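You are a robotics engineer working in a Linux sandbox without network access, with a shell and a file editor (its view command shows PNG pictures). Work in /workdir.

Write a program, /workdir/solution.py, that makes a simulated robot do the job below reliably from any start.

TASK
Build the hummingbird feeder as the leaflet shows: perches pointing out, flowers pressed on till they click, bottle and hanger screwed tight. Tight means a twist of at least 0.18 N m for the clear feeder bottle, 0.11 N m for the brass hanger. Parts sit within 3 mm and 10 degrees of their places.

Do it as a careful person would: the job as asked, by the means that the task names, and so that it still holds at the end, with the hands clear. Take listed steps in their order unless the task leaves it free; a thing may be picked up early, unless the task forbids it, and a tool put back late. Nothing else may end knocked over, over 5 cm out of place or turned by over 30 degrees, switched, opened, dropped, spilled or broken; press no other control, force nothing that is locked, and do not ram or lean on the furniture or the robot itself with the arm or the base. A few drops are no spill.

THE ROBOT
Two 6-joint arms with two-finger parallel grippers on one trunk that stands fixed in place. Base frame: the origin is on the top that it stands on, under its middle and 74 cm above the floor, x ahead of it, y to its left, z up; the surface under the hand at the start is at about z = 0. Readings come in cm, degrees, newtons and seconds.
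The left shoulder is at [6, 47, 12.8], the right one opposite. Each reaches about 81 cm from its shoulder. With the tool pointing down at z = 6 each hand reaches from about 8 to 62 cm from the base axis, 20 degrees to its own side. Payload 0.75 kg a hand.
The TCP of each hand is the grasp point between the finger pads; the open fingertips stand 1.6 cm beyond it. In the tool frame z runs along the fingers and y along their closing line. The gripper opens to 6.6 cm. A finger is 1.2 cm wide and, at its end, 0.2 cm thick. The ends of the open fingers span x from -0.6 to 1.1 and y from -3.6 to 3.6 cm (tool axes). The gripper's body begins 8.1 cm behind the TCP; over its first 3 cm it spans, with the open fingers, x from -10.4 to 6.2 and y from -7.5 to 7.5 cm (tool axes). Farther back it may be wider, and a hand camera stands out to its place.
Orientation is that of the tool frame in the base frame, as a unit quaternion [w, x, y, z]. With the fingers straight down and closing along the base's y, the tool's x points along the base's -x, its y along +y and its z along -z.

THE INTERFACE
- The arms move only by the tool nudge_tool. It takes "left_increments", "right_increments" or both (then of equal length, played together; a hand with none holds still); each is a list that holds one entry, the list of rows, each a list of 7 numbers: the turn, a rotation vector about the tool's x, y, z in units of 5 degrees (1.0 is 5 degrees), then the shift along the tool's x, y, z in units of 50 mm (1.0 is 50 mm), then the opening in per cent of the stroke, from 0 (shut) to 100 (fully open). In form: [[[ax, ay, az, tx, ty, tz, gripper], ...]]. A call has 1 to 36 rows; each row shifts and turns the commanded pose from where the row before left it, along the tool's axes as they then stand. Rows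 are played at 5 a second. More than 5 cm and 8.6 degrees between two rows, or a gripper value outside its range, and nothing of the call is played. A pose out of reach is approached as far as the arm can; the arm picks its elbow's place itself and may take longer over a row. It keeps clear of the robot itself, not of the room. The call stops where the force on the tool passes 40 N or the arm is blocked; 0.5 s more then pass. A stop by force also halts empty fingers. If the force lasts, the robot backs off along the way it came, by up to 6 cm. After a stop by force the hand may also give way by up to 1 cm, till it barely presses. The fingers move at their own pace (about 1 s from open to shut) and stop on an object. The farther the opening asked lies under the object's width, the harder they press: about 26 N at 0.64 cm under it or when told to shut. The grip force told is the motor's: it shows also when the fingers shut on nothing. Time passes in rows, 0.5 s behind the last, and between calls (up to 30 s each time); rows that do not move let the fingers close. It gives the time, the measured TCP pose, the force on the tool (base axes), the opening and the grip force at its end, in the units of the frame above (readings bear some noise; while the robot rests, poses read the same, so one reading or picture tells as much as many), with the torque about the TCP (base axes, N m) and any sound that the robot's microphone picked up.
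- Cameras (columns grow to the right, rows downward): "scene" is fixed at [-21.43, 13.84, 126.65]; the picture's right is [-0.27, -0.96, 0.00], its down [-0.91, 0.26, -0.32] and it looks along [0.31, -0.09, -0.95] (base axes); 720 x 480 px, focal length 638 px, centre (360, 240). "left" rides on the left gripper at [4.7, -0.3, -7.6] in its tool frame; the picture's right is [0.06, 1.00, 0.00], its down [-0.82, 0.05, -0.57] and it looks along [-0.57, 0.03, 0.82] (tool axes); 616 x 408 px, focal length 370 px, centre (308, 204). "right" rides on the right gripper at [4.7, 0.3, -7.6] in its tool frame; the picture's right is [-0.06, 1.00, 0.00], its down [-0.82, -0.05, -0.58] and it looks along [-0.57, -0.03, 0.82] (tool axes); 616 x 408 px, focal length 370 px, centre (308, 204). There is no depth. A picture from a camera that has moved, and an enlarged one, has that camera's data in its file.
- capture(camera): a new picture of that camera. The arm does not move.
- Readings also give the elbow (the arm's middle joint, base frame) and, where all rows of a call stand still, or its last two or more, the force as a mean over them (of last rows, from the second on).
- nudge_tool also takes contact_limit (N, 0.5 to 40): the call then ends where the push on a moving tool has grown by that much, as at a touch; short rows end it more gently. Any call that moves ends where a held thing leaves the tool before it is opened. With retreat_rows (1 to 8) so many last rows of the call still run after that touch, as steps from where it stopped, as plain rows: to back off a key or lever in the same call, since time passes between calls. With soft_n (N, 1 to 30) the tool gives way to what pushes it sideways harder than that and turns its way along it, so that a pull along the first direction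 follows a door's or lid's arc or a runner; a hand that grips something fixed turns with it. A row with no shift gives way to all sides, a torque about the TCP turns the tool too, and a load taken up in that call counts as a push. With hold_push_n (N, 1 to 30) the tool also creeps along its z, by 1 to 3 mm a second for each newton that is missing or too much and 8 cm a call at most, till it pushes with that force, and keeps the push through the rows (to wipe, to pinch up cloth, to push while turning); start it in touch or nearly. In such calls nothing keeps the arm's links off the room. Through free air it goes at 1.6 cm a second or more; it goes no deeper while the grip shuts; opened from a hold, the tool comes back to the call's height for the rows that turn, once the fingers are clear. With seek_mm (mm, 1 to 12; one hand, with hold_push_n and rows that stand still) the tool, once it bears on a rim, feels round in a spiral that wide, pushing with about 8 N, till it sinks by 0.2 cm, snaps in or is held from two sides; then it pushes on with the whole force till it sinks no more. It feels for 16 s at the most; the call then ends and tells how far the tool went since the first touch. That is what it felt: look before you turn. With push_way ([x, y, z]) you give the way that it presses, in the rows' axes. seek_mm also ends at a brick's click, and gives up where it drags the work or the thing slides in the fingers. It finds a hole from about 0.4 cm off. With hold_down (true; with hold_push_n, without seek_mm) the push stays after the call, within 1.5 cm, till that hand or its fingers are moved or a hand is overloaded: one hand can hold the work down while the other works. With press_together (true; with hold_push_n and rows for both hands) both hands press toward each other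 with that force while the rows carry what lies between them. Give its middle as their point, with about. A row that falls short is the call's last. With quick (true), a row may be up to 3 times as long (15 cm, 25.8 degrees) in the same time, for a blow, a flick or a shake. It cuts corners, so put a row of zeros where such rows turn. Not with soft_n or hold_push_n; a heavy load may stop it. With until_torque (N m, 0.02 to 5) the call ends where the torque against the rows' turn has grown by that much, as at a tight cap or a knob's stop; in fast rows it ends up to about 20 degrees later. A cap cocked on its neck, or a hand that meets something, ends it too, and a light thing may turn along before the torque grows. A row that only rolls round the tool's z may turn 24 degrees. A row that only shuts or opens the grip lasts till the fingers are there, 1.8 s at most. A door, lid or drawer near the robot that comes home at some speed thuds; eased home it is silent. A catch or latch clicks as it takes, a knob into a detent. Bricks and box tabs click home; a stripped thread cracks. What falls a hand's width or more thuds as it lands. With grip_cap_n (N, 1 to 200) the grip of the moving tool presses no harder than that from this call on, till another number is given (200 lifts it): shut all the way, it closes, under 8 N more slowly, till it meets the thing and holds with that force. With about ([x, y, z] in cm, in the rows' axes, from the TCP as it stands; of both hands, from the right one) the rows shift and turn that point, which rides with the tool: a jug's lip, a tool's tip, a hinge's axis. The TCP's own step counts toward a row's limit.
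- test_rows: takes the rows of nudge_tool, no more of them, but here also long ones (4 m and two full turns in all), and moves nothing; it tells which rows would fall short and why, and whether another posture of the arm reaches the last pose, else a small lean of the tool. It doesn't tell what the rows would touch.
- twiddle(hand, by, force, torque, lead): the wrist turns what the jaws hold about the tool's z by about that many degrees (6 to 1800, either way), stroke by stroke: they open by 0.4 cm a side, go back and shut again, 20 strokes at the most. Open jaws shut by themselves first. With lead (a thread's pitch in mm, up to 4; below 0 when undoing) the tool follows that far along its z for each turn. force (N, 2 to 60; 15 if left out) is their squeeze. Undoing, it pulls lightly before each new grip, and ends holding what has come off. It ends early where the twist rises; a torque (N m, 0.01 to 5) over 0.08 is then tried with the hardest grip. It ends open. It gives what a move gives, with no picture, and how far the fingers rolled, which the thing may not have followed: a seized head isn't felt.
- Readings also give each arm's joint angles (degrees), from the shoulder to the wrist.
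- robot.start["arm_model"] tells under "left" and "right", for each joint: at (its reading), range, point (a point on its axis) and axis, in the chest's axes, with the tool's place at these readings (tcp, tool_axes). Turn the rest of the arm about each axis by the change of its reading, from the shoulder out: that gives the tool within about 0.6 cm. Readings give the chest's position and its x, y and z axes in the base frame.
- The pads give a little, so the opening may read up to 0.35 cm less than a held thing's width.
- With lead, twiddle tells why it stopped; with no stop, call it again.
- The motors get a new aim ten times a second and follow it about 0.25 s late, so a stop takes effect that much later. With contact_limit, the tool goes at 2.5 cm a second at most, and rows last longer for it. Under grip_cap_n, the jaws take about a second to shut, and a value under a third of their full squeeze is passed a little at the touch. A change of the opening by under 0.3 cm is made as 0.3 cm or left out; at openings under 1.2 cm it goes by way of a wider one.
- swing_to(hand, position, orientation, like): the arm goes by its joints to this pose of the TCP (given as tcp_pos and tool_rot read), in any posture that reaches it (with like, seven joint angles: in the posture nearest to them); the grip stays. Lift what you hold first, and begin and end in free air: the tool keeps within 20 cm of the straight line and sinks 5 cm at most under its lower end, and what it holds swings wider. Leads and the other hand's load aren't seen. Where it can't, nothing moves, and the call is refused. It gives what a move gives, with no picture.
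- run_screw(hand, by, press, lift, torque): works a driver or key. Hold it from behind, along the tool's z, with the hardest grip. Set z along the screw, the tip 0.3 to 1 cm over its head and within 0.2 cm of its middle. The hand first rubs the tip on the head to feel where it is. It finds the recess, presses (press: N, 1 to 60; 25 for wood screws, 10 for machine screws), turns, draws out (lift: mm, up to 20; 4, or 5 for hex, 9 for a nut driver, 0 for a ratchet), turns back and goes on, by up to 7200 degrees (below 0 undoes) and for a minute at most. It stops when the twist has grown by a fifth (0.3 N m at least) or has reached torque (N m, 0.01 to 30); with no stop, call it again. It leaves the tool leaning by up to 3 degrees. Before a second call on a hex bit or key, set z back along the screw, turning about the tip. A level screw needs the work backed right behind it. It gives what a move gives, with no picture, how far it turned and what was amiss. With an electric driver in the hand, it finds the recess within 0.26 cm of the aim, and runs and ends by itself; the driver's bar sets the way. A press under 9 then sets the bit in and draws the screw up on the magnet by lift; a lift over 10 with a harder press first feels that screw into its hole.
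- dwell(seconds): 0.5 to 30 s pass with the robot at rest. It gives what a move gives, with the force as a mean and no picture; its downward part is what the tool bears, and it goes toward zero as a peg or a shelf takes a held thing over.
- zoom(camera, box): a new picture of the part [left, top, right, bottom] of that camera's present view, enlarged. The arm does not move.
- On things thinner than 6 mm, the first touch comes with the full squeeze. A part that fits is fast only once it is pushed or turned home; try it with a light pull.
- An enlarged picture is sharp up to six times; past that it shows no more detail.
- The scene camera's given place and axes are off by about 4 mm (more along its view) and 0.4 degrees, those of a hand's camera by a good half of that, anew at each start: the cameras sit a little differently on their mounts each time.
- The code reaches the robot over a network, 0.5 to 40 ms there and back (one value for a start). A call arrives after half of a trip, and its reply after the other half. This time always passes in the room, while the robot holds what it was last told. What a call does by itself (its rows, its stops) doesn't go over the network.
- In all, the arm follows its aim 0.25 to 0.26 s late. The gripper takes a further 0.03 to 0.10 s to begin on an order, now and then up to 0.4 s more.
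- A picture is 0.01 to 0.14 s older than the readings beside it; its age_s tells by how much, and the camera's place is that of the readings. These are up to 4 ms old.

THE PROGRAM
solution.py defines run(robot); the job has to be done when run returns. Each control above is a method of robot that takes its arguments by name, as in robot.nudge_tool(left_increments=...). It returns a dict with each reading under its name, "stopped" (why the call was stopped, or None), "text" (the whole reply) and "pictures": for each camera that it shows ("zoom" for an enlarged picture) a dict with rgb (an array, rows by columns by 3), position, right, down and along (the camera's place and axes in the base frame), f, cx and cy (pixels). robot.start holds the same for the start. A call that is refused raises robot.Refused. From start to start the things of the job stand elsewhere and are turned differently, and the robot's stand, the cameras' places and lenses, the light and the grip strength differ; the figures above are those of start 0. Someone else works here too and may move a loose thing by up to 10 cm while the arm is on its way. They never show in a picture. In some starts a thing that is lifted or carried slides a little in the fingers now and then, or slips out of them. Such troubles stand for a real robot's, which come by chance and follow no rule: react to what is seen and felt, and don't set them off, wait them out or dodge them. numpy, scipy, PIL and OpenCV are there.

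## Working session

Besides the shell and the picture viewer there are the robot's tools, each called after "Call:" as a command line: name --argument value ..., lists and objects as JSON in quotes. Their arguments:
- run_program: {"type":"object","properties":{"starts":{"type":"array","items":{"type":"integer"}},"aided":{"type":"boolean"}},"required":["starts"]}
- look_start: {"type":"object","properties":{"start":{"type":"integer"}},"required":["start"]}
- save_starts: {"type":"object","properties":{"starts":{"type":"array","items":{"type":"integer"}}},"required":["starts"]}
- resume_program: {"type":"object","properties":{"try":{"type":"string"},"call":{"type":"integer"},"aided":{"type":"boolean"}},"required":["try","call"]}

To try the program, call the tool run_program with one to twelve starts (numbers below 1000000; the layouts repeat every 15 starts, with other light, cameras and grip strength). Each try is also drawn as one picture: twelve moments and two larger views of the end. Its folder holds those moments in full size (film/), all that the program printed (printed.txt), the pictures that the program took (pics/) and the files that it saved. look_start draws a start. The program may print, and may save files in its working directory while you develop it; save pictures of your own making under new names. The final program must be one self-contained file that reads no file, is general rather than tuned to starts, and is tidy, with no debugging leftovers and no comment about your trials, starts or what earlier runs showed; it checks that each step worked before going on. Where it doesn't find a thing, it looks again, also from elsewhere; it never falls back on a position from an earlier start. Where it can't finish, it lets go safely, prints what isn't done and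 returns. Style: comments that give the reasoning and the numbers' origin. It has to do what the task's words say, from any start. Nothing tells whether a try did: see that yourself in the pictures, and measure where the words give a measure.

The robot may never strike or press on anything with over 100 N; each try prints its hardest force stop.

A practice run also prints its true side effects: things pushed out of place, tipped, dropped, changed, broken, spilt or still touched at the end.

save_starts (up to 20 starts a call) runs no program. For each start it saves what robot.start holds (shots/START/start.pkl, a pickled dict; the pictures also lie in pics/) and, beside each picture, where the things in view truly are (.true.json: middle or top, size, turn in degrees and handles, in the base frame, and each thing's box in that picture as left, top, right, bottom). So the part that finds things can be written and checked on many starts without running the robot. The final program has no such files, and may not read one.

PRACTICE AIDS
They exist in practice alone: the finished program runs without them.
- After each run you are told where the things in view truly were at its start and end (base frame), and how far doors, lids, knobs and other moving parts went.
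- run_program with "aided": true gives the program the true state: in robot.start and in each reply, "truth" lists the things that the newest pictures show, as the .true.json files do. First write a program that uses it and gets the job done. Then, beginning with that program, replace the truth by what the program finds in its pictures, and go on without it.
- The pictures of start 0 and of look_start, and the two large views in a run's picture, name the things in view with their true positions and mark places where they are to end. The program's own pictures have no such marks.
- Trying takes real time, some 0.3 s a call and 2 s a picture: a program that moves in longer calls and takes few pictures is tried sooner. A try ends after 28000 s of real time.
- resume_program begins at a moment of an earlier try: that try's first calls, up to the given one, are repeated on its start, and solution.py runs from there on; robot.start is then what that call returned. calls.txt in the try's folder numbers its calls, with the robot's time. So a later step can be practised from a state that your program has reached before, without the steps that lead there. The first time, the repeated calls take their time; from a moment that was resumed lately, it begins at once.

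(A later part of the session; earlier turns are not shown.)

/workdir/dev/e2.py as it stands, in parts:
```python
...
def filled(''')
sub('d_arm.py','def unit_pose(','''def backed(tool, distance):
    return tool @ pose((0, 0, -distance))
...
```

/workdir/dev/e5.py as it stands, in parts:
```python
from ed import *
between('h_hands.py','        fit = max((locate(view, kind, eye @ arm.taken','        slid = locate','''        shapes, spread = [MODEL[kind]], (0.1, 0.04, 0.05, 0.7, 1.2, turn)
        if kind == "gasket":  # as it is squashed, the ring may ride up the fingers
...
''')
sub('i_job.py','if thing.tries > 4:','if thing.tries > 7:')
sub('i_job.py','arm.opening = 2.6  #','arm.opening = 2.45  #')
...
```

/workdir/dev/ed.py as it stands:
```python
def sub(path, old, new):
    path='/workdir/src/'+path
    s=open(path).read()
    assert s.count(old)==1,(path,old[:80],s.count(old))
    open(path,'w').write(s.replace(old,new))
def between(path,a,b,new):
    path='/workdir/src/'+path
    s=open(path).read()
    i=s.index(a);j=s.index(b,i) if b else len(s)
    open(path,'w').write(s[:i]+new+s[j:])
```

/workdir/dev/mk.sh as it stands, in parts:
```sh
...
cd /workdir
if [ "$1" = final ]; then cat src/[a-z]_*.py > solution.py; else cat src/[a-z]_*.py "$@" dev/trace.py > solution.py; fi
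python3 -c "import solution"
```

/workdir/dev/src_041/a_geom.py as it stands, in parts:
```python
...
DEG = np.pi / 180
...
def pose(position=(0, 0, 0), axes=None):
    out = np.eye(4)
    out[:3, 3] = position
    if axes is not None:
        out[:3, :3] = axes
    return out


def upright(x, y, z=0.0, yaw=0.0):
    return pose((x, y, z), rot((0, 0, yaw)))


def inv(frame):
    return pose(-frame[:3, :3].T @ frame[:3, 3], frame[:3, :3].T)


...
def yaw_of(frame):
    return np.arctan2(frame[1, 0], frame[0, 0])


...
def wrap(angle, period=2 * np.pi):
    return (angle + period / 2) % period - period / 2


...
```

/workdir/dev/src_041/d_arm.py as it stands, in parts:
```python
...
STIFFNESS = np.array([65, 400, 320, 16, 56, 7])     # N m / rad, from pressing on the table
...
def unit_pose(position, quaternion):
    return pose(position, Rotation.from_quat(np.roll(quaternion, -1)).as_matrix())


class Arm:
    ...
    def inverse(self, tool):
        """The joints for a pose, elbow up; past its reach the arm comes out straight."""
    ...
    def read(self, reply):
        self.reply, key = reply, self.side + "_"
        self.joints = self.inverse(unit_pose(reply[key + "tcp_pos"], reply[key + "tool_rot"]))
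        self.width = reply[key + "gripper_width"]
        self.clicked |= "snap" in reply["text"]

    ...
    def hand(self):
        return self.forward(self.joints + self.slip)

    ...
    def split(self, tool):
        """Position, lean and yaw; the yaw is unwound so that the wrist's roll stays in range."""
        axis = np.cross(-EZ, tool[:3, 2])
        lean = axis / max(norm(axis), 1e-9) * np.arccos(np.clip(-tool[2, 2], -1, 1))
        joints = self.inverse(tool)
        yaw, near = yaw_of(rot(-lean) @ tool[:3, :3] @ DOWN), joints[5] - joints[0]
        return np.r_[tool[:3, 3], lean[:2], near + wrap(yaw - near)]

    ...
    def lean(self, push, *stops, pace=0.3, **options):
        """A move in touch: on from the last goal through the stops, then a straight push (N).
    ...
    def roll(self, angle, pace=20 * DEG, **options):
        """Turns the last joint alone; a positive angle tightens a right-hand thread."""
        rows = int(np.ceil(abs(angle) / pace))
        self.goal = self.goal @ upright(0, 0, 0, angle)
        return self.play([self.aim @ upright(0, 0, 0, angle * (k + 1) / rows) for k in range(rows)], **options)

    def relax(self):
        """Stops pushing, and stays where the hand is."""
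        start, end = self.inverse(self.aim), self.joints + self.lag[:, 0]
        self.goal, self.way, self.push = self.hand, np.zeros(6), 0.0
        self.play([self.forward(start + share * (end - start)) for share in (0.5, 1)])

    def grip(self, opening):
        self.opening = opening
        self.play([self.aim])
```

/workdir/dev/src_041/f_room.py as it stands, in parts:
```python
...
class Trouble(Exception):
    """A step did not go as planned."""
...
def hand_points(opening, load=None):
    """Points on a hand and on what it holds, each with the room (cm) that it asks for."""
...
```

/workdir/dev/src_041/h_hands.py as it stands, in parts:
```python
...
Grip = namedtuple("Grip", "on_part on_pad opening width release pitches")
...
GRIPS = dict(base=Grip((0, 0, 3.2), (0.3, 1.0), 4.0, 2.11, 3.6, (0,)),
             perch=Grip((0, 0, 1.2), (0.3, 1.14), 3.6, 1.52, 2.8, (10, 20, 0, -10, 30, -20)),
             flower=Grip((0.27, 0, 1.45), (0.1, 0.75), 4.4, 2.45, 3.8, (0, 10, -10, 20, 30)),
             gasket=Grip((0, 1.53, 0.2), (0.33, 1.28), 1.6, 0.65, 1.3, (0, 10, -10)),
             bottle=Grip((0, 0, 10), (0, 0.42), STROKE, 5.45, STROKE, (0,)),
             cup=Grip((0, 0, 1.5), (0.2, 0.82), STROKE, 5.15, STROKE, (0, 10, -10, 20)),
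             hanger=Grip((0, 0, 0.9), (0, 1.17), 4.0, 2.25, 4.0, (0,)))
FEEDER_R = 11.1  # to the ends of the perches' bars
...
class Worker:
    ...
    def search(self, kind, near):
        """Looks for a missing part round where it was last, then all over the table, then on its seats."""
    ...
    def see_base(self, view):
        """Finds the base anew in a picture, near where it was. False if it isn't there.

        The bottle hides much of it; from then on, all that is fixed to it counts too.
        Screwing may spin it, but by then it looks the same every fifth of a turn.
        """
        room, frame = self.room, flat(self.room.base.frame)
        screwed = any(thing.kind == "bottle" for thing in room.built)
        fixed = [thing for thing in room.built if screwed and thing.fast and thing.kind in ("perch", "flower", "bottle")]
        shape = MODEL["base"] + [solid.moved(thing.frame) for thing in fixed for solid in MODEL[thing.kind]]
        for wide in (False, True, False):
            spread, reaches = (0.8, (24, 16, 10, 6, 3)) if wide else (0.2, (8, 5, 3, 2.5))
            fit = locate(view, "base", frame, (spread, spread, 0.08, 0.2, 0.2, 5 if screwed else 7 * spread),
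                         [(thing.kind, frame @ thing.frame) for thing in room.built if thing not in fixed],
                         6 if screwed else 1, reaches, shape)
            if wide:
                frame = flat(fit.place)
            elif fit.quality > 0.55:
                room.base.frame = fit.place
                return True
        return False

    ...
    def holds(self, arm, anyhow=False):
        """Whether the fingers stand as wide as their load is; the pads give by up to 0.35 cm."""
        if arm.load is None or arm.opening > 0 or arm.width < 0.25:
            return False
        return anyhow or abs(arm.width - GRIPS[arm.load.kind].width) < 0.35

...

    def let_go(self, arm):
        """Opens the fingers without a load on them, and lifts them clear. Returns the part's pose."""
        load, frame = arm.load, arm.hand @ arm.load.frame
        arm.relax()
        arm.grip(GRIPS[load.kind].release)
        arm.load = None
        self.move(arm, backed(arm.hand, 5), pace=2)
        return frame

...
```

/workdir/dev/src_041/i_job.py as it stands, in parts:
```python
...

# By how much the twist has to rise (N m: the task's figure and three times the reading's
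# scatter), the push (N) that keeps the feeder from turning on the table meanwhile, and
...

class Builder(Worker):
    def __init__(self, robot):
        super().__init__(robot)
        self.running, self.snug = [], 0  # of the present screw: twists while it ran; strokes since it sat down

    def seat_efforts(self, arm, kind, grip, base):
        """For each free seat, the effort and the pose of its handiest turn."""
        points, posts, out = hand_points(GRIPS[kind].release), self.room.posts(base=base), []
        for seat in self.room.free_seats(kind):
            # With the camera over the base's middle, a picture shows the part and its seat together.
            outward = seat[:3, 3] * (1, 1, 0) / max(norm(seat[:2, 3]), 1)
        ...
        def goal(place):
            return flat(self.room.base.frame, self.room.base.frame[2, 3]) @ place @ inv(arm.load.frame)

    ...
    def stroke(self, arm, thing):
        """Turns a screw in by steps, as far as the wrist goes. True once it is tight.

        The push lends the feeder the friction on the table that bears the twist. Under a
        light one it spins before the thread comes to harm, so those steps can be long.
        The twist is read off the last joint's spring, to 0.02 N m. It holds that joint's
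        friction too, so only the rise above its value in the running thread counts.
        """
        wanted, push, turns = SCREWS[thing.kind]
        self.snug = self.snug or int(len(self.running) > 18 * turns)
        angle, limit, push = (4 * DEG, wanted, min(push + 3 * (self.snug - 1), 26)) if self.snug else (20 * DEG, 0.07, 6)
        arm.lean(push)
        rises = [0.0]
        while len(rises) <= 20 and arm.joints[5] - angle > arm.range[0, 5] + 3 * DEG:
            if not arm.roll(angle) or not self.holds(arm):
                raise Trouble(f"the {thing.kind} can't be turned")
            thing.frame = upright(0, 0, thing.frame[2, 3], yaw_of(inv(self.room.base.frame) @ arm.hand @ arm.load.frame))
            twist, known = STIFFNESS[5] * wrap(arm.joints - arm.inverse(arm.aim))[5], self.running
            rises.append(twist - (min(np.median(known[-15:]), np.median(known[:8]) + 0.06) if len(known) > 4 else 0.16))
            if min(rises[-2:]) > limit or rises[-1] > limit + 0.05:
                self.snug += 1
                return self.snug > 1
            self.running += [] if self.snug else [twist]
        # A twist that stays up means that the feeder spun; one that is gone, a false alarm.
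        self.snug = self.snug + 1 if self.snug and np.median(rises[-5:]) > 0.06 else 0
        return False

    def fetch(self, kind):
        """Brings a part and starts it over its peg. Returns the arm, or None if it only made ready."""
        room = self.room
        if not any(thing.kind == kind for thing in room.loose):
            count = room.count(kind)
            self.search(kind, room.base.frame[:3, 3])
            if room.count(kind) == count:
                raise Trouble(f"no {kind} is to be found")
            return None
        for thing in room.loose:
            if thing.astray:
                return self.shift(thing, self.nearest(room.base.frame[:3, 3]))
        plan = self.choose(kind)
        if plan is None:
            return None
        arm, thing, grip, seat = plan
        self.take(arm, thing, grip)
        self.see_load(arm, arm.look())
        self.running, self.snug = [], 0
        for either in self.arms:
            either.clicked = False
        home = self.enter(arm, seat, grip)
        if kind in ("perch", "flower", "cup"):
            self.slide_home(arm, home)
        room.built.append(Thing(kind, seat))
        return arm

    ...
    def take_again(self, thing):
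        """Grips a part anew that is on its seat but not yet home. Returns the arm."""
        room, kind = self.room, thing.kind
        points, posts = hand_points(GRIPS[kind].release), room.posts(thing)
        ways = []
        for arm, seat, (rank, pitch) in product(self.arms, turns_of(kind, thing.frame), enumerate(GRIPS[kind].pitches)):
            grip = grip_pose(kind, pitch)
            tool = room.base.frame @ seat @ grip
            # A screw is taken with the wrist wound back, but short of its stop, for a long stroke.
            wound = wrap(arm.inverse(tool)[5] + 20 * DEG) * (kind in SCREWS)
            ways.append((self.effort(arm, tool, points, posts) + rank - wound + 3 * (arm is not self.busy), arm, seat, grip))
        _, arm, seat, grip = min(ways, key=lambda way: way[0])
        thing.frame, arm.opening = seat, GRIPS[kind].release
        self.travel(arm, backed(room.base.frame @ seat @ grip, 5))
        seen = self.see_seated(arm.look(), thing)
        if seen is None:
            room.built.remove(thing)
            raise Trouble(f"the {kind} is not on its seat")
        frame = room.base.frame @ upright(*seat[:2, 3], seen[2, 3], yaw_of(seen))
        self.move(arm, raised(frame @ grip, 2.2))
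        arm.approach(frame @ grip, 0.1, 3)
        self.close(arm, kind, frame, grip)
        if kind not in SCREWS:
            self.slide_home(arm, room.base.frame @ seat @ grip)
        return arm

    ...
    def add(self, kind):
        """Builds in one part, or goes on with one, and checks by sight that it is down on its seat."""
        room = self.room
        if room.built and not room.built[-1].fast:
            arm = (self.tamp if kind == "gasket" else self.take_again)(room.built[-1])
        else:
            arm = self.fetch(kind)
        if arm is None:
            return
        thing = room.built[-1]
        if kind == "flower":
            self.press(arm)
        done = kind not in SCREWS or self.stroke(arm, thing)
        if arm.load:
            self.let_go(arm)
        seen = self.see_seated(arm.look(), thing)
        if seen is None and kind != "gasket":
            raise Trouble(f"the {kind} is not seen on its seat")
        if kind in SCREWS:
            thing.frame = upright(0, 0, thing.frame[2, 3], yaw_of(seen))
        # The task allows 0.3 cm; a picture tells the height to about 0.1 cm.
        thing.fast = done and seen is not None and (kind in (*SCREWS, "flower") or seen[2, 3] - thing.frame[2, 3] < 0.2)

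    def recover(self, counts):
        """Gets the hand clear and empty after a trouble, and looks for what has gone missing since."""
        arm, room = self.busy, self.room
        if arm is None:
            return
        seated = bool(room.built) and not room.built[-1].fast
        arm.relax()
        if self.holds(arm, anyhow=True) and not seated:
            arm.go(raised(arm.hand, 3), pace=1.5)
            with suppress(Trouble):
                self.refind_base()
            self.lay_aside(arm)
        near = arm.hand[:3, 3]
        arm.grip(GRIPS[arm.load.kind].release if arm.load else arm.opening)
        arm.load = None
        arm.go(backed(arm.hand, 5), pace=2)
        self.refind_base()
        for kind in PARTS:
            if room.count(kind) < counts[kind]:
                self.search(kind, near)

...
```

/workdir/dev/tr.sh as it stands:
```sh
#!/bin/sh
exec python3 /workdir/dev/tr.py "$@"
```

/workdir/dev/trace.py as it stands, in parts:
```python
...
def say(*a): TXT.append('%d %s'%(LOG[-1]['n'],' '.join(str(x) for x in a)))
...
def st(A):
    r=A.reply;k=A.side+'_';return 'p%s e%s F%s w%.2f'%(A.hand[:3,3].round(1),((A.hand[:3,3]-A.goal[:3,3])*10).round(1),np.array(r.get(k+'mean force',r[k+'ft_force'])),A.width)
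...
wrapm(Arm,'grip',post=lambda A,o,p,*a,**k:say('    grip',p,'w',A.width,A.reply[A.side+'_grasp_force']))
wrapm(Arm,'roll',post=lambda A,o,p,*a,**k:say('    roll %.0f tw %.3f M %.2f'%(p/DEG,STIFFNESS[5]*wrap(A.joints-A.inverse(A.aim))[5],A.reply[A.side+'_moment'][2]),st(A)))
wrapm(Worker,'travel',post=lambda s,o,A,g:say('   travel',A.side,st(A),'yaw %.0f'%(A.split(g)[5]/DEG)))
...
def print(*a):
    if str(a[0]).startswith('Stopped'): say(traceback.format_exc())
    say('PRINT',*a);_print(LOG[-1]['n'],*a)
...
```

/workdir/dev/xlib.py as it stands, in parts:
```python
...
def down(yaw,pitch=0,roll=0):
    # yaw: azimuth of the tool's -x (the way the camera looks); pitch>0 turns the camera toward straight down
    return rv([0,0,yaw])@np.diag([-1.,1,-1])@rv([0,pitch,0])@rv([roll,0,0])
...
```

```bash
cd /workdir/dev; python3 - <<'EOF'
from ed import *
sub('d_arm.py','''        self.joints = self.inverse(unit_pose(reply[key + "tcp_pos"], reply[key + "tool_rot"]))
        self.width = reply[key + "gripper_width"]
''','''        tool = unit_pose(reply[key + "tcp_pos"], reply[key + "tool_rot"])
        self.joints, self.width = self.inverse(tool), reply[key + "gripper_width"]
        # What the fingers put on a right-hand thread (N m): the last motor's torque less its friction.
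        self.twist = -tool[:3, 2] @ reply[key + "moment"] - 0.03
''')
between('i_job.py','# By how much the twist','\n\nclass Builder','''# The twist to reach (N m: the task's figure and a good quarter more), the push (N) that keeps
# the feeder from turning on the table meanwhile, and the turns that surely run the thread down.
SCREWS = dict(bottle=(0.25, 20, 3), hanger=(0.14, 15, 4))


def surely_reached(twists):
    """The greatest twist that the last readings prove: a mean, less three times its scatter (0.02 N m for one)."""
    counts = np.arange(1, len(twists) + 1)
    return (np.cumsum(twists[::-1]) / counts - 3 * 0.02 / np.sqrt(counts)).max()
''')
sub('i_job.py','''self.running, self.snug = [], 0  # of the present screw: twists while it ran; strokes since it sat down''','''self.turned, self.snug = 0.0, 0  # of the present screw: its angle so far; strokes since it sat down''')
sub('i_job.py','''        self.running, self.snug = [], 0
''','''        self.turned, self.snug = 0.0, 0
''')
between('i_job.py','        The twist is read off the last','    def fetch','''        """
        wanted, push, turns = SCREWS[thing.kind]
        self.snug = self.snug or int(self.turned > turns * 2 * np.pi)
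        angle, limit, push = (4 * DEG, wanted, min(push + 3 * (self.snug - 1), 26)) if self.snug else (20 * DEG, 0.03, 6)
        arm.lean(push)
        twists = [0.0]
        # The push may slide the pads down the part; after 0.7 cm they are about to lose it.
        while (len(twists) <= 20 and arm.joints[5] - angle > arm.range[0, 5] + 3 * DEG
               and arm.goal[2, 3] - arm.hand[2, 3] < 0.7):
            if not arm.roll(angle) or not self.holds(arm):
                raise Trouble(f"the {thing.kind} can't be turned")
            thing.frame = upright(0, 0, thing.frame[2, 3], yaw_of(inv(self.room.base.frame) @ arm.hand @ arm.load.frame))
            self.turned += angle
            twists.append(arm.twist)
            if surely_reached(twists) > limit:
                self.snug += 1
                return self.snug > 1
        # A twist that stays up means that the feeder spun; one that is gone, a false alarm.
        self.snug = self.snug + 1 if self.snug and np.median(twists[-5:]) > 0.04 else 0
        return False

''')
sub('i_job.py','''        points, posts = hand_points(GRIPS[kind].release), room.posts(thing)
        ways = []
''','''        opening = GRIPS[kind].opening if kind in SCREWS else GRIPS[kind].release
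        points, posts, ways = hand_points(opening), room.posts(thing), []
''')
sub('i_job.py','''thing.frame, arm.opening = seat, GRIPS[kind].release''','''thing.frame, arm.opening = seat, opening''')
sub('i_job.py','''        # The task allows 0.3 cm; a picture tells the height to about 0.1 cm.
        thing.fast = done and seen is not None and (kind in (*SCREWS, "flower") or seen[2, 3] - thing.frame[2, 3] < 0.2)
''','''        # The task allows 0.3 cm, and a picture tells the height to about 0.1 cm. A click or a twist says more.
        high = 0.3 if kind in (*SCREWS, "flower") else 0.2
        thing.fast = done and seen is not None and (kind == "flower" or seen[2, 3] - thing.frame[2, 3] < high)
''')
sub('i_job.py','''        arm.grip(GRIPS[arm.load.kind].release if arm.load else arm.opening)
        arm.load = None
''','''        self.release(arm)
''')
sub('h_hands.py','''hanger=Grip((0, 0, 0.9), (0, 1.17), 4.0, 2.25, 4.0, (0,)))''','''hanger=Grip((0, 0, 0.9), (0, 1.17), 4.0, 2.25, 3.2, (0,)))''')
sub('h_hands.py','''    def let_go(self, arm):
        """Opens the fingers without a load on them, and lifts them clear. Returns the part's pose."""
        load, frame = arm.load, arm.hand @ arm.load.frame
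        arm.relax()
        arm.grip(GRIPS[load.kind].release)
        arm.load = None
''','''    def release(self, arm):
        arm.grip(GRIPS[arm.load.kind].release if arm.load else arm.opening)
        if arm.width < arm.opening - 0.15:  # the fingers' backs bear on something, which they would lift
            arm.grip(arm.width - 0.3)
        arm.load = None

    def let_go(self, arm):
        """Opens the fingers without a load on them, and lifts them clear. Returns the part's pose."""
        frame = arm.hand @ arm.load.frame
        arm.relax()
        self.release(arm)
''')
sub('h_hands.py','''        for wide in (False, True, False):
''','''        # Half hidden, it shows little more than 0.45 of its edges; where it isn't, 0.2 at most.
        for wide, needed in ((False, 0.55), (True, None), (False, 0.42)):
''')
sub('h_hands.py','''elif fit.quality > 0.55:
                room.base.frame = fit.place''','''elif fit.quality > needed:
                room.base.frame = fit.place''')
s=open('trace.py').read()
s=s.replace("say('    roll %.0f tw %.3f M %.2f'%(p/DEG,STIFFNESS[5]*wrap(A.joints-A.inverse(A.aim))[5],A.reply[A.side+'_moment'][2]),st(A))","say('    roll %.0f tw %.3f M %.2f'%(p/DEG,A.twist,A.reply[A.side+'_moment'][2]),st(A))")
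open('trace.py','w').write(s)
EOF
cd ..; python3 - <<'EOF'
import re,glob,numpy as np,collections
for f in sorted(glob.glob('runs/041_*/trace.txt')+glob.glob('runs/033_*/trace.txt')):
    Ls=open(f).read().split('\n');S=collections.defaultdict(list)
    for a,b in zip(Ls,Ls[1:]):
        if re.search('fit (feeder|base)',a):
            m=re.search(r'fit (hanger|bottle|flower|cup) q([\d.]+) \[(.*)\]',b)
            if m and a.split()[0]==b.split()[0]:
                v=np.array(m[3].split(),float);S[m[1]].append(v[2])
    if S: print(f[5:17],' | '.join('%s %s'%(k,np.array(v[-5 if k=='flower' else -2:])) for k,v in S.items()))
EOF
```

```text
033_start100 flower [2.5 2.4 2.6 2.5 2.3]
033_start101 flower [0.3 0.8 0.7 0.9 0.7] | bottle [-3.5 -1.6]
033_start102 flower [ 1.2  0.3 -0.2 -0.  -0.1] | bottle [1.3 1.3] | cup [-1.6] | hanger [0.2 0. ]
033_start104 flower [-0.4  1.1  0.8  0.4  1.3]
033_start105 flower [-0.5  0.6 -0.   0.4  0.2] | bottle [1. 1.] | cup [-1.7] | hanger [ 0.6 -0. ]
033_start106 flower [ 0.3 -0.6  0.1 -0.3  0.3] | bottle [1.2 1. ] | cup [-2.] | hanger [1.4 0.2]
033_start108 flower [1.2 0.3 0.2 0.9 0.4]
033_start111 flower [0.9 1.4 0.3 1.5 1.3] | bottle [0.9 1.2] | cup [-2.2] | hanger [0.4 0.3]
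041_start112 flower [ 0.1  0.2 -0.1  0.4  0.3] | bottle [0.7 1.2] | cup [-2.4] | hanger [0.5 0.1]
041_start113 flower [ 1.3  1.4 -0.1  2.2  1.1] | bottle [0.9 0.9] | cup [-1.9] | hanger [1.4 1.7]
041_start114 flower [ 0.5 -0.4  0.2 -0.2  0.3] | bottle [0.9 1. ] | cup [-2.] | hanger [0.2 0.1]
041_start115 flower [-0.2  1.3  0.5  1.   0.6] | bottle [1.1 1.2] | cup [-1.5] | hanger [-0.2 -0.6]
041_start116 flower [-0.   0.2  0.1  0.3  0.2] | bottle [0.9 0.9] | cup [-1.8] | hanger [0.8 0.8]
041_start117 flower [ 0.5  0.2 -0.6  0.1  0.3] | bottle [1.1 1.4] | cup [-2.] | hanger [-0.3 -0.2]
041_start118 flower [0.8 0.3 0.1 0.2 0.2] | bottle [1.1 0.8] | cup [-1.2] | hanger [1.5 1.7]
041_start119 flower [ 2.1 -0.5  2.2  1.2  2.3] | bottle [0.7 0.9] | cup [-1.6] | hanger [0.3 0.2]
```

```bash
cd /workdir/dev; python3 - <<'EOF'
from ed import *
sub('i_job.py','''        # The task allows 0.3 cm, and a picture tells the height to about 0.1 cm. A click or a twist says more.
        high = 0.3 if kind in (*SCREWS, "flower") else 0.2
        thing.fast = done and seen is not None and (kind == "flower" or seen[2, 3] - thing.frame[2, 3] < high)
''','''        # The task allows 0.3 cm, and a picture tells the height to 0.1 or 0.2 cm. A twist or a click says more.
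        allowed = 0.3 if kind in SCREWS else np.inf if kind == "flower" else 0.2
        thing.fast = done and seen is not None and seen[2, 3] - thing.frame[2, 3] < allowed
''')
EOF
cd ..; for a in "119 52 75" "117 296 312" "112 178 200"; do set -- $a; echo == $1; dev/tr.sh 041_start$1 $2 $3 | cut -c1-150; done
```

```text
== 119
55 grip 3.6 w 3.6 .0
57 fit base q.90 [.3 .9 .7 .1 -.1 -.1]
57 ADD perch cpu 33
57 TAKE perch left [23.25 19.08] pitch 10 lean 10
58 travel left p[23.8 17.6 7.4] e[2.3 -1.6 2.1] F[5.2 -9.5 -2. ] w3.60 yaw -77
59 fit perch q.81 [8.2 1.9 .3 0 0 .5]
61 approach x1 p[24.5 18.1 3.1] e[-0.7 0.5 0.8] F[0.5 -1.1 4.1] w3.60
62 lean 0 p[24.5 18. 2.2] e[-1.1 0.1 -0.6] F[0.9 -1.5 4. ] w3.60
63 grip 0 w .0 22.8
63 PRINT Trouble: the fingers missed the perch.
63 RECOVER
65 grip 2.8 w 2.79 .1
67 travel left p[17.4 2.8 22.7] e[-1.1 -0.3 -2.9] F[-2.6 12.1 -6.1] w6.60 yaw -180
68 fit base q.88 [.3 -.2 0 0 0 .1]
68 SEARCH perch [24.43 18.09 2.21]
69 travel left p[24.5 18.6 25.1] e[0.5 -0.5 1.8] F[5.5 -7.5 1.7] w6.60 yaw 0
71 travel left p[24.4 17.6 25. ] e[-0.1 0.7 0.7] F[3.5 -6.8 1.4] w6.60 yaw -180
73 travel left p[24.9 17.8 24.8] e[0.6 -0.1 -0.5] F[-3.8 7.5 -5.5] w6.60 yaw -120
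74 find perch (31.3 15.3) (29.6 32.2) (16.0 21.0) (18.1 29.7) (19.3 42.9)
75 travel left p[28.2 15.8 10.1] e[-1. -0.1 -0.8] F[-0.3 -1.2 4.4] w6.60 yaw 0
== 117
296 travel left p[30. 46.6 30.1] e[0.4 -3.7 0.5] F[-5.4 0.1 -6.1] w3.62 yaw -0
297 travel right p[0. -12.6 8.3] e[1.9 -1.2 0.9] F[-1.2 1.5 3.6] w1.60 yaw 59
298 fit gasket q.72 [1.6 -2.3 .1 0 . 0 ]
301 approach x2 p[0.6 -11.7 3.9] e[-0.1 0.5 -0.8] F[-0.8 1.1 4.9] w1.60
302 lean 3 p[0.5 -11.6 3.5] e[-0.2 1.1 2. ] F[-0.8 -1.07 16.34] w1.63
303 grip 0 w .7 25.7
305 fit gasket q.93 [.7 .8 .9 -5.5 11.1 -.1]
306 travel right p[16.5 -0.3 8.1] e[-1. 0.3 -1.7] F[-3.1 -10.4 -0.8] w0.70 yaw 99
307 fit gasket q.82 [0 0 -.1 -.4 .1 0 ]
307 fit base q.92 [-.4 -.2 .4 .1 .1 -.8]
307 miss .17
307 PRINT Trouble: the gasket has slid in the fingers.
307 RECOVER
310 travel right p[25.1 -11.3 20.3] e[-0.1 1.8 -0.4] F[-6.4 -9.4 -5.2] w0.70 yaw 30
311 fit base q.90 [.5 .8 .1 0 . -.2]
312 fit gasket q.95 [0 0 -.1 -.4 .1 0 ]
== 112
178 fit flower q.94 [-.2 .8 -.2 0 0 1. ]
181 approach x2 p[12.7 13.5 2.9] e[0.4 0.2 0.4] F[0.7 -2.4 4.5] w4.39
182 lean 0 p[12.6 13.5 2.2] e[0.1 0.5 -0.1] F[0.9 1.2 4. ] w4.39
183 grip 0 w 2.43 28.0
185 fit flower q.79 [-.5 0 .1 0 .5 -.2]
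186 travel left p[21.2 5.3 7.7] e[0. 0.6 -1.6] F[-3.6 10.8 -1.3] w2.43 yaw 57
187 fit flower q.97 [-2.6 -.1 .4 .6 -12.1 -3.3]
187 fit base q.92 [.3 -.9 -.1 0 0 -.5]
187 miss .17
187 PRINT Trouble: the flower has slid in the fingers.
187 RECOVER
190 travel left p[30.7 2.4 20.7] e[-0.4 0.6 -0.5] F[-7.7 10.9 -5.5] w2.43 yaw 90
191 fit base q.90 [-.9 -.2 .1 0 .1 .6]
192 fit flower q.88 [.1 0 -.4 0 0 -.2]
194 travel left p[24.9 14.7 4.9] e[-0.1 -0.5 -0.7] F[1.4 -1.4 2.4] w2.43 yaw -131
196 lean 2 p[25.3 15.2 2.1] e[-0.8 -0.3 0.3] F[0.98 -3.41 3.43] w2.43
198 grip 3.8 w 3.83 .1
200 fit flower q.87 [.6 .6 -.5 0 0 -.1]
```

```bash
cd /workdir; dev/mk.sh; python3 -m pyflakes solution.py 2>/dev/null | head; python3 -c "import ast;ast.parse(open('solution.py').read())"; cat dev/mk.sh
```

```text
#!/bin/sh
# dev build (with tracing): dev/mk.sh [extra.py]; final build: dev/mk.sh final
cd /workdir
if [ "$1" = final ]; then cat src/[a-z]_*.py > solution.py; else cat src/[a-z]_*.py "$@" dev/trace.py > solution.py; fi
python3 -c "import solution"
```

Call:
run_program --starts '[112,117,120,121,122,123,124,125,126,131]'

```text
start 112: the program ran to its end; ended at 1081 s after 725 calls; force stops 0; side effects: none; picture: runs/042_start112/film.png
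truly, at the start (base frame, cm): feeder base middle [14.1, -0.4, 2.0], turned -87.0 degrees; green perch middle [15.9, 19.8, 0.8], turned -106.0 degrees; green perch middle [19.9, 29.9, 0.8], turned -54.0 degrees; green perch middle [26.7, 38.8, 0.8], turned -71.0 degrees; green perch middle [23.3, 21.2, 0.8], turned -68.0 degrees; green perch middle [32.7, 22.7, 0.8], turned -128.0 degrees; black gasket middle [2.0, -16.6, 2.0], turned -103.0 degrees; red ant guard cup middle [16.6, -28.0, 1.0], turned -95.0 degrees; yellow flower middle [5.7, 12.5, 0.8], turned -56.0 degrees; yellow flower middle [12.2, 13.8, 0.8], turned -65.0 degrees; yellow flower middle [-0.6, 29.7, 0.8], turned -78.0 degrees; yellow flower middle [-1.7, 17.2, 0.8], turned -120.0 degrees; yellow flower middle [5.2, 18.2, 0.8], turned -114.0 degrees; clear feeder bottle middle [14.4, -18.7, 7.1], turned -76.0 degrees; brass hanger middle [-2.6, -24.1, 2.1], turned -96.0 degrees; leaflet middle [40.0, -6.6, 13.3], turned -91.0 degrees
truly, at the end (base frame, cm): feeder base middle [17.6, -2.8, 2.0], turned -110.0 degrees; green perch middle [10.0, -0.1, 1.6], turned 160.0 degrees; green perch middle [18.4, 5.6, 1.6], turned 87.0 degrees; green perch middle [22.9, -10.2, 1.6], turned -56.0 degrees; green perch middle [26.4, -0.6, 1.6], turned 16.0 degrees; green perch middle [12.8, -9.9, 1.6], turned -128.0 degrees; red ant guard cup middle [18.1, -3.1, 14.8], turned -78.0 degrees; yellow flower middle [15.3, -6.7, 3.0], turned -38.0 degrees; yellow flower middle [18.3, 1.6, 3.0], turned 106.0 degrees; yellow flower middle [20.7, -6.8, 3.0], turned 34.0 degrees; yellow flower middle [22.5, -1.8, 3.0], turned 34.0 degrees; yellow flower middle [13.8, -1.4, 3.0], turned 178.0 degrees; clear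 feeder bottle middle [18.1, -3.0, 9.7], turned -98.0 degrees; brass hanger middle [18.1, -3.0, 17.9], turned 179.0 degrees
725 The feeder is built.

start 117: the program ran to its end; ended at 950 s after 601 calls; force stops 0; side effects: none; picture: runs/042_start117/film.png
truly, at the start (base frame, cm): feeder base middle [17.4, -0.3, 2.0], turned -87.0 degrees; green perch middle [18.2, 17.2, 0.8], turned -94.0 degrees; green perch middle [10.0, 28.6, 0.8], turned -113.0 degrees; green perch middle [29.0, 34.1, 0.8], turned -85.0 degrees; green perch middle [34.5, 14.7, 0.8], turned -90.0 degrees; green perch middle [41.0, 14.4, 0.8], turned -99.0 degrees; black gasket middle [1.2, -12.4, 2.0], turned -85.0 degrees; red ant guard cup middle [16.0, -33.5, 1.0], turned -101.0 degrees; yellow flower middle [-0.1, 16.1, 0.8], turned -67.0 degrees; yellow flower middle [3.1, 8.7, 0.8], turned -127.0 degrees; yellow flower middle [-1.3, 22.9, 0.8], turned -72.0 degrees; yellow flower middle [8.5, 12.0, 0.8], turned -110.0 degrees; yellow flower middle [11.4, 22.5, 0.8], turned -102.0 degrees; clear feeder bottle middle [21.1, -13.9, 7.1], turned -99.0 degrees; brass hanger middle [14.1, -22.9, 2.1], turned -58.0 degrees; leaflet middle [46.3, -13.8, 13.3], turned -95.0 degrees
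truly, at the end (base frame, cm): feeder base middle [17.0, -0.1, 2.0], turned -129.0 degrees; green perch middle [26.0, -0.9, 1.6], turned -3.0 degrees; green perch middle [20.5, 7.6, 1.6], turned 69.0 degrees; green perch middle [10.7, 5.0, 1.6], turned 141.0 degrees; green perch middle [10.1, -5.2, 1.6], turned -147.0 degrees; red ant guard cup middle [17.3, -0.5, 14.8], turned 45.0 degrees; yellow flower middle [13.8, 2.4, 3.0], turned -129.0 degrees; yellow flower middle [18.5, -4.9, 3.0], turned -130.0 degrees; yellow flower middle [19.0, 3.8, 3.0], turned 87.0 degrees; yellow flower middle [13.5, -3.0, 3.0], turned -128.0 degrees; yellow flower middle [22.0, -0.7, 3.0], turned 15.0 degrees; clear feeder bottle middle [17.4, -0.5, 9.7], turned -139.0 degrees; brass hanger middle [17.4, -0.5, 17.9], turned 160.0 degrees; leaflet middle [46.3, -13.8, 13.3], turned -95.0 degrees
59 Trouble: the perch is no longer where it was.
601 The feeder is built.

start 120: the program ran to its end; ended at 930 s after 609 calls; force stops 0; side effects: none; picture: runs/042_start120/film.png
truly, at the start (base frame, cm): feeder base middle [17.6, 4.3, 2.0], turned -81.0 degrees; green perch middle [18.3, 21.4, 0.8], turned -127.0 degrees; green perch middle [20.5, 30.3, 0.8], turned -82.0 degrees; green perch middle [19.7, 37.2, 0.8], turned -117.0 degrees; green perch middle [25.6, 22.0, 0.8], turned -97.0 degrees; green perch middle [27.3, 30.9, 0.8], turned -88.0 degrees; black gasket middle [4.1, -14.1, 2.0], turned -96.0 degrees; red ant guard cup middle [17.8, -24.1, 1.0], turned -79.0 degrees; yellow flower middle [4.1, 16.2, 0.8], turned -125.0 degrees; yellow flower middle [10.9, 30.8, 0.8], turned -80.0 degrees; yellow flower middle [-2.5, 32.1, 0.8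], turned -96.0 degrees; yellow flower middle [3.9, 21.7, 0.8], turned -123.0 degrees; yellow flower middle [1.5, 27.5, 0.8], turned -105.0 degrees; clear feeder bottle middle [19.0, -15.3, 7.1], turned -120.0 degrees; brass hanger middle [5.0, -30.2, 2.1], turned -73.0 degrees; leaflet middle [43.6, 15.5, 13.3], turned -85.0 degrees
truly, at the end (base frame, cm): feeder base middle [19.3, -1.7, 2.0], turned -92.0 degrees; green perch middle [11.2, -1.4, 1.6], turned 178.0 degrees; green perch middle [27.0, 3.1, 1.6], turned 34.0 degrees; green perch middle [17.5, 6.6, 1.6], turned 106.0 degrees; green perch middle [16.9, -9.9, 1.6], turned -110.0 degrees; red ant guard cup middle [19.9, -1.8, 14.8], turned -76.0 degrees; yellow flower middle [23.7, 0.8, 3.0], turned -20.0 degrees; yellow flower middle [18.3, -6.0, 3.0], turned 123.0 degrees; yellow flower middle [23.5, -4.6, 3.0], turned -20.0 degrees; yellow flower middle [15.3, -1.6, 3.0], turned -163.0 degrees; yellow flower middle [18.6, 2.7, 3.0], turned 124.0 degrees; clear feeder bottle middle [19.9, -1.7, 9.7], turned -128.0 degrees; brass hanger middle [19.9, -1.7, 17.9], turned 18.0 degrees; leaflet middle [43.6, 15.5, 13.3], turned -85.0 degrees
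609 The feeder is built.

start 121: the program ran to its end; ended at 948 s after 608 calls; force stops 0; side effects: none; picture: runs/042_start121/film.png
truly, at the start (base frame, cm): feeder base middle [17.4, 4.5, 2.0], turned -60.0 degrees; green perch middle [16.7, 22.0, 0.8], turned -88.0 degrees; green perch middle [18.1, 29.4, 0.8], turned -83.0 degrees; green perch middle [10.8, 31.7, 0.8], turned -89.0 degrees; green perch middle [32.6, 16.9, 0.8], turned -71.0 degrees; green perch middle [33.7, 25.4, 0.8], turned -117.0 degrees; black gasket middle [-0.2, -15.4, 2.0], turned -108.0 degrees; red ant guard cup middle [22.5, -24.5, 1.0], turned -104.0 degrees; yellow flower middle [-1.3, 21.5, 0.8], turned -71.0 degrees; yellow flower middle [3.4, 24.3, 0.8], turned -89.0 degrees; yellow flower middle [2.0, 30.3, 0.8], turned -81.0 degrees; yellow flower middle [3.0, 14.4, 0.8], turned -91.0 degrees; yellow flower middle [9.9, 22.9, 0.8], turned -88.0 degrees; clear feeder bottle middle [30.0, -15.7, 7.1], turned -67.0 degrees; brass hanger middle [4.0, -29.2, 2.1], turned -55.0 degrees; leaflet middle [48.8, -11.6, 13.3], turned -92.0 degrees
truly, at the end (base frame, cm): feeder base middle [20.4, -1.9, 2.0], turned -158.0 degrees; green perch middle [28.0, -7.0, 1.6], turned -32.0 degrees; green perch middle [18.5, -10.8, 1.6], turned -104.0 degrees; green perch middle [17.5, 5.7, 1.6], turned 112.0 degrees; green perch middle [27.3, 3.2, 1.6], turned 40.0 degrees; green perch middle [12.0, -2.9, 1.6], turned -176.0 degrees; red ant guard cup middle [20.7, -2.3, 14.8], turned -89.0 degrees; yellow flower middle [24.5, -4.8, 3.0], turned -15.0 degrees; yellow flower middle [16.0, -2.7, 3.0], turned -155.0 degrees; yellow flower middle [19.5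, -6.8, 3.0], turned -157.0 degrees; yellow flower middle [24.2, 0.6, 3.0], turned -159.0 degrees; yellow flower middle [18.9, 1.9, 3.0], turned 130.0 degrees; clear feeder bottle middle [20.6, -2.4, 9.7], turned -88.0 degrees; brass hanger middle [20.6, -2.4, 17.9], turned 61.0 degrees
608 The feeder is built.

start 122: the program ran to its end; ended at 1189 s after 730 calls; force stops 0; side effects: none; picture: runs/042_start122/film.png
truly, at the start (base frame, cm): feeder base middle [20.1, 4.9, 2.0], turned -105.0 degrees; green perch middle [18.6, 21.5, 0.8], turned -102.0 degrees; green perch middle [10.0, 33.8, 0.8], turned -109.0 degrees; green perch middle [31.1, 36.9, 0.8], turned -79.0 degrees; green perch middle [27.3, 20.1, 0.8], turned -49.0 degrees; green perch middle [18.6, 34.7, 0.8], turned -118.0 degrees; black gasket middle [4.0, -11.8, 2.0], turned -103.0 degrees; red ant guard cup middle [1.8, -23.4, 1.0], turned -57.0 degrees; yellow flower middle [-1.5, 13.6, 0.8], turned -98.0 degrees; yellow flower middle [2.8, 18.5, 0.8], turned -89.0 degrees; yellow flower middle [4.3, 33.4, 0.8], turned -80.0 degrees; yellow flower middle [9.4, 19.8, 0.8], turned -66.0 degrees; yellow flower middle [13.4, 27.7, 0.8], turned -77.0 degrees; clear feeder bottle middle [24.1, -18.1, 7.1], turned -91.0 degrees; brass hanger middle [-1.4, -30.6, 2.1], turned -80.0 degrees; leaflet middle [47.5, 6.8, 13.3], turned -76.0 degrees
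truly, at the end (base frame, cm): feeder base middle [19.4, -3.7, 2.0], turned -121.0 degrees; green perch middle [21.8, 4.4, 1.6], turned 77.0 degrees; green perch middle [23.3, -11.9, 1.6], turned -67.0 degrees; green perch middle [12.4, 0.5, 1.6], turned 149.0 degrees; green perch middle [13.3, -9.7, 1.6], turned -139.0 degrees; red ant guard cup middle [19.9, -4.0, 14.8], turned -82.0 degrees; yellow flower middle [20.9, 0.5, 3.0], turned 23.0 degrees; yellow flower middle [15.9, -1.6, 3.0], turned 167.0 degrees; clear feeder bottle middle [19.9, -4.0, 9.7], turned -94.0 degrees; brass hanger middle [19.9, -4.0, 17.9], turned 168.0 degrees
730 The feeder is built.

start 123: the program ran to its end; ended at 1018 s after 682 calls; force stops 0; side effects: none; picture: runs/042_start123/film.png
truly, at the start (base frame, cm): feeder base middle [17.4, 5.7, 2.0], turned -114.0 degrees; green perch middle [21.0, 21.4, 0.8], turned -98.0 degrees; green perch middle [18.1, 29.5, 0.8], turned -88.0 degrees; green perch middle [25.4, 36.8, 0.8], turned -59.0 degrees; green perch middle [31.8, 21.6, 0.8], turned -95.0 degrees; green perch middle [30.2, 28.7, 0.8], turned -86.0 degrees; black gasket middle [3.3, -18.2, 2.0], turned -69.0 degrees; red ant guard cup middle [14.7, -30.7, 1.0], turned -95.0 degrees; yellow flower middle [3.2, 9.0, 0.8], turned -104.0 degrees; yellow flower middle [3.7, 19.7, 0.8], turned -94.0 degrees; yellow flower middle [-0.6, 24.9, 0.8], turned -67.0 degrees; yellow flower middle [11.4, 19.9, 0.8], turned -82.0 degrees; yellow flower middle [10.5, 28.7, 0.8], turned -116.0 degrees; clear feeder bottle middle [20.3, -20.0, 7.1], turned -68.0 degrees; brass hanger middle [6.8, -30.2, 2.1], turned -98.0 degrees; leaflet middle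 [51.5, -7.1, 13.3], turned -88.0 degrees
truly, at the end (base frame, cm): feeder base middle [18.9, -4.0, 2.0], turned -136.0 degrees; green perch middle [11.5, -8.3, 1.6], turned -154.0 degrees; green perch middle [23.3, 3.3, 1.6], turned 63.0 degrees; green perch middle [27.8, -5.8, 1.6], turned -10.0 degrees; green perch middle [13.2, 1.8, 1.6], turned 134.0 degrees; green perch middle [20.5, -13.0, 1.6], turned -82.0 degrees; red ant guard cup middle [19.3, -4.4, 14.8], turned 164.0 degrees; yellow flower middle [19.9, -9.0, 3.0], turned -137.0 degrees; yellow flower middle [23.8, -5.2, 3.0], turned 9.0 degrees; yellow flower middle [15.1, -6.5, 3.0], turned -134.0 degrees; yellow flower middle [16.0, -1.1, 3.0], turned 153.0 degrees; yellow flower middle [21.4, -0.4, 3.0], turned -64.0 degrees; clear feeder bottle middle [19.3, -4.4, 9.7], turned -85.0 degrees; brass hanger middle [19.3, -4.4, 17.9], turned -26.0 degrees
516 Trouble: the hanger has slid in the fingers.
682 The feeder is built.

start 124: the program ran to its end; ended at 1039 s after 689 calls; force stops 0; side effects: none; picture: runs/042_start124/film.png
truly, at the start (base frame, cm): feeder base middle [16.5, 5.2, 2.0], turned -75.0 degrees; green perch middle [16.7, 22.3, 0.8], turned -106.0 degrees; green perch middle [18.7, 29.7, 0.8], turned -82.0 degrees; green perch middle [12.1, 34.3, 0.8], turned -100.0 degrees; green perch middle [35.3, 20.6, 0.8], turned -104.0 degrees; green perch middle [30.1, 28.9, 0.8], turned -74.0 degrees; black gasket middle [2.8, -11.0, 2.0], turned -58.0 degrees; red ant guard cup middle [21.8, -25.3, 1.0], turned -100.0 degrees; yellow flower middle [-1.3, 11.0, 0.8], turned -66.0 degrees; yellow flower middle [0.6, 19.6, 0.8], turned -93.0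 degrees; yellow flower middle [1.1, 25.9, 0.8], turned -105.0 degrees; yellow flower middle [7.4, 19.8, 0.8], turned -89.0 degrees; yellow flower middle [6.2, 25.3, 0.8], turned -94.0 degrees; clear feeder bottle middle [23.7, -13.6, 7.1], turned -102.0 degrees; brass hanger middle [6.5, -28.5, 2.1], turned -62.0 degrees; leaflet middle [47.7, -8.1, 13.3], turned -83.0 degrees
truly, at the end (base frame, cm): feeder base middle [18.5, 0.0, 2.0], turned 177.0 degrees; green perch middle [13.1, -7.4, 1.6], turned -129.0 degrees; green perch middle [23.2, -7.8, 1.6], turned -57.0 degrees; green perch middle [18.8, 8.1, 1.6], turned 87.0 degrees; green perch middle [10.3, 2.5, 1.6], turned 159.0 degrees; green perch middle [26.8, 1.8, 1.6], turned 15.0 degrees; red ant guard cup middle [18.5, -0.6, 14.8], turned -99.0 degrees; yellow flower middle [15.6, -4.2, 3.0], turned -38.0 degrees; yellow flower middle [21.0, -4.4, 3.0], turned -39.0 degrees; yellow flower middle [22.9, 0.7, 3.0], turned 34.0 degrees; yellow flower middle [14.1, 1.0, 3.0], turned 179.0 degrees; yellow flower middle [18.6, 4.0, 3.0], turned 106.0 degrees; clear feeder bottle middle [18.4, -0.6, 9.7], turned -136.0 degrees; brass hanger middle [18.4, -0.6, 17.9], turned -72.0 degrees
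689 The feeder is built.

start 125: the program ran to its end; ended at 516 s after 322 calls; force stops 0; side effects: none; picture: runs/042_start125/film.png
truly, at the start (base frame, cm): feeder base middle [17.0, 5.4, 2.0], turned -76.0 degrees; green perch middle [18.8, 21.4, 0.8], turned -119.0 degrees; green perch middle [15.4, 31.2, 0.8], turned -93.0 degrees; green perch middle [21.0, 39.5, 0.8], turned -68.0 degrees; green perch middle [34.8, 21.6, 0.8], turned -116.0 degrees; green perch middle [27.7, 22.7, 0.8], turned -76.0 degrees; black gasket middle [3.1, -17.2, 2.0], turned -60.0 degrees; red ant guard cup middle [20.6, -30.3, 1.0], turned -63.0 degrees; yellow flower middle [2.4, 20.6, 0.8], turned -115.0 degrees; yellow flower middle [2.9, 27.2, 0.8], turned -93.0 degrees; yellow flower middle [4.8, 35.4, 0.8], turned -96.0 degrees; yellow flower middle [-1.0, 12.7, 0.8], turned -75.0 degrees; yellow flower middle [10.4, 22.2, 0.8], turned -87.0 degrees; clear feeder bottle middle [19.4, -11.3, 7.1], turned -66.0 degrees; brass hanger middle [18.2, -18.8, 2.1], turned -75.0 degrees; leaflet middle [43.1, -7.1, 13.3], turned -91.0 degrees
truly, at the end (base frame, cm): feeder base middle [17.7, 5.6, 2.0], turned 59.0 degrees; green perch middle [15.4, -2.5, 1.6], turned -103.0 degrees; green perch middle [13.9, 13.9, 1.6], turned 113.0 degrees; green perch middle [23.8, 11.6, 1.6], turned 41.0 degrees; green perch middle [24.7, 1.5, 1.6], turned -31.0 degrees; green perch middle [8.7, 5.1, 1.6], turned -175.0 degrees; black gasket middle [3.1, -17.2, 2.0], turned -60.0 degrees; red ant guard cup middle [20.6, -30.3, 1.0], turned -63.0 degrees; yellow flower middle [20.8, 9.0, 3.0], turned 60.0 degrees; yellow flower middle [15.5, 10.1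, 3.0], turned 131.0 degrees; yellow flower middle [4.8, 35.4, 0.8], turned -96.0 degrees; yellow flower middle [21.2, 3.6, 3.0], turned 131.0 degrees; yellow flower middle [12.7, 5.5, 3.0], turned -156.0 degrees; clear feeder bottle middle [19.4, -11.3, 7.1], turned -66.0 degrees; brass hanger middle [18.2, -18.8, 2.1], turned -75.0 degrees
261 Trouble: the flower is out of reach.
266 Trouble: the flower is out of reach.
271 Trouble: the flower is out of reach.
276 Trouble: the flower is out of reach.
281 Trouble: the flower is out of reach.
286 Trouble: the flower is out of reach.
291 Trouble: the flower is out of reach.
296 Trouble: the flower is out of reach.
301 Trouble: the flower is out of reach.
306 Trouble: the flower is out of reach.
311 Trouble: the flower is out of reach.
316 Trouble: the flower is out of reach.
321 Stopped: Trouble('the flower could not be built in')
322 Not built in: 1 x flower, 1 x gasket, 1 x bottle, 1 x cup, 1 x hanger.

start 126: the program ran to its end; ended at 1318 s after 851 calls; force stops 0; side effects: none; picture: runs/042_start126/film.png
truly, at the start (base frame, cm): feeder base middle [16.7, 2.2, 2.0], turned -79.0 degrees; green perch middle [17.8, 19.6, 0.8], turned -118.0 degrees; green perch middle [12.6, 32.3, 0.8], turned -84.0 degrees; green perch middle [19.0, 42.2, 0.8], turned -71.0 degrees; green perch middle [27.7, 22.2, 0.8], turned -77.0 degrees; green perch middle [23.2, 33.8, 0.8], turned -92.0 degrees; black gasket middle [3.8, -15.9, 2.0], turned -64.0 degrees; red ant guard cup middle [10.1, -25.4, 1.0], turned -55.0 degrees; yellow flower middle [-1.2, 7.5, 0.8], turned -73.0 degrees; yellow flower middle [4.4, 20.1, 0.8], turned -71.0 degrees; yellow flower middle [-0.6, 32.3, 0.8], turned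 -71.0 degrees; yellow flower middle [0.5, 12.4, 0.8], turned -115.0 degrees; yellow flower middle [18.1, 25.6, 0.8], turned -95.0 degrees; clear feeder bottle middle [19.4, -15.4, 7.1], turned -104.0 degrees; leaflet middle [44.6, 5.6, 13.3], turned -92.0 degrees
truly, at the end (base frame, cm): feeder base middle [18.7, -1.3, 2.0], turned 10.0 degrees; green perch middle [11.0, -4.9, 1.6], turned -152.0 degrees; green perch middle [20.2, -9.3, 1.6], turned -80.0 degrees; green perch middle [27.2, -2.0, 1.6], turned -8.0 degrees; green perch middle [12.4, 5.2, 1.6], turned 136.0 degrees; green perch middle [22.4, 7.0, 1.6], turned 64.0 degrees; black gasket middle [18.5, -0.8, 2.4], turned -109.0 degrees; red ant guard cup middle [18.6, -0.8, 14.8], turned -151.0 degrees; yellow flower middle [15.3, 2.4, 3.0], turned 83.0 degrees; yellow flower middle [19.4, -5.3, 3.0], turned -61.0 degrees; yellow flower middle [14.6, -3.0, 3.0], turned -61.0 degrees; yellow flower middle [20.6, 3.3, 3.0], turned 10.0 degrees; clear feeder bottle middle [18.6, -0.8, 9.7], turned 146.0 degrees; brass hanger middle [18.6, -0.8, 17.9], turned 121.0 degrees
259 Trouble: the flower is no longer where it was.
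513 Trouble: there is no free way for the right arm.
518 Trouble: there is no free way for the right arm.
523 Trouble: there is no free way for the right arm.
528 Trouble: the gasket will not lie flat.
851 The feeder is built.

start 131: the program ran to its end; ended at 994 s after 657 calls; force stops 0; side effects: none; picture: runs/042_start131/film.png
truly, at the start (base frame, cm): feeder base middle [18.6, 0.6, 2.0], turned -75.0 degrees; green perch middle [15.9, 17.5, 0.8], turned -88.0 degrees; green perch middle [20.4, 23.9, 0.8], turned -87.0 degrees; green perch middle [17.4, 32.2, 0.8], turned -106.0 degrees; green perch middle [24.9, 15.2, 0.8], turned -103.0 degrees; green perch middle [29.8, 31.4, 0.8], turned -114.0 degrees; black gasket middle [6.6, -19.6, 2.0], turned -102.0 degrees; red ant guard cup middle [17.5, -17.7, 1.0], turned -122.0 degrees; yellow flower middle [-0.9, 12.4, 0.8], turned -70.0 degrees; yellow flower middle [2.2, 18.9, 0.8], turned -97.0 degrees; yellow flower middle [3.8, 31.9, 0.8], turned -119.0 degrees; yellow flower middle [8.4, 16.9, 0.8], turned -72.0 degrees; yellow flower middle [6.9, 23.3, 0.8], turned -111.0 degrees; clear feeder bottle middle [26.6, -14.8, 7.1], turned -114.0 degrees; brass hanger middle [-2.5, -29.4, 2.1], turned -107.0 degrees; leaflet middle [46.7, -2.4, 13.3], turned -75.0 degrees
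truly, at the end (base frame, cm): feeder base middle [18.1, -4.3, 2.0], turned -87.0 degrees; green perch middle [25.4, 1.1, 1.6], turned 39.0 degrees; green perch middle [15.6, 3.8, 1.6], turned 111.0 degrees; green perch middle [16.4, -12.6, 1.6], turned -105.0 degrees; green perch middle [25.9, -9.0, 1.6], turned -33.0 degrees; green perch middle [10.0, -4.7, 1.6], turned -177.0 degrees; black gasket middle [18.6, -4.3, 2.4], turned -96.0 degrees; red ant guard cup middle [18.7, -4.3, 14.8], turned 155.0 degrees; yellow flower middle [22.5, -6.8, 3.0], turned 128.0 degrees; yellow flower middle [17.0, 0.0, 3.0], turned 128.0 degrees; yellow flower middle [17.4, -8.7, 3.0], turned 56.0 degrees; yellow flower middle [22.2, -1.4, 3.0], turned 56.0 degrees; yellow flower middle [14.0, -4.5, 3.0], turned -159.0 degrees; clear feeder bottle middle [18.6, -4.3, 9.7], turned -137.0 degrees; brass hanger middle [18.6, -4.3, 17.9], turned -158.0 degrees
279 Trouble: the flower did not click.
361 Trouble: the bottle has slid in the fingers.
657 The feeder is built.
```

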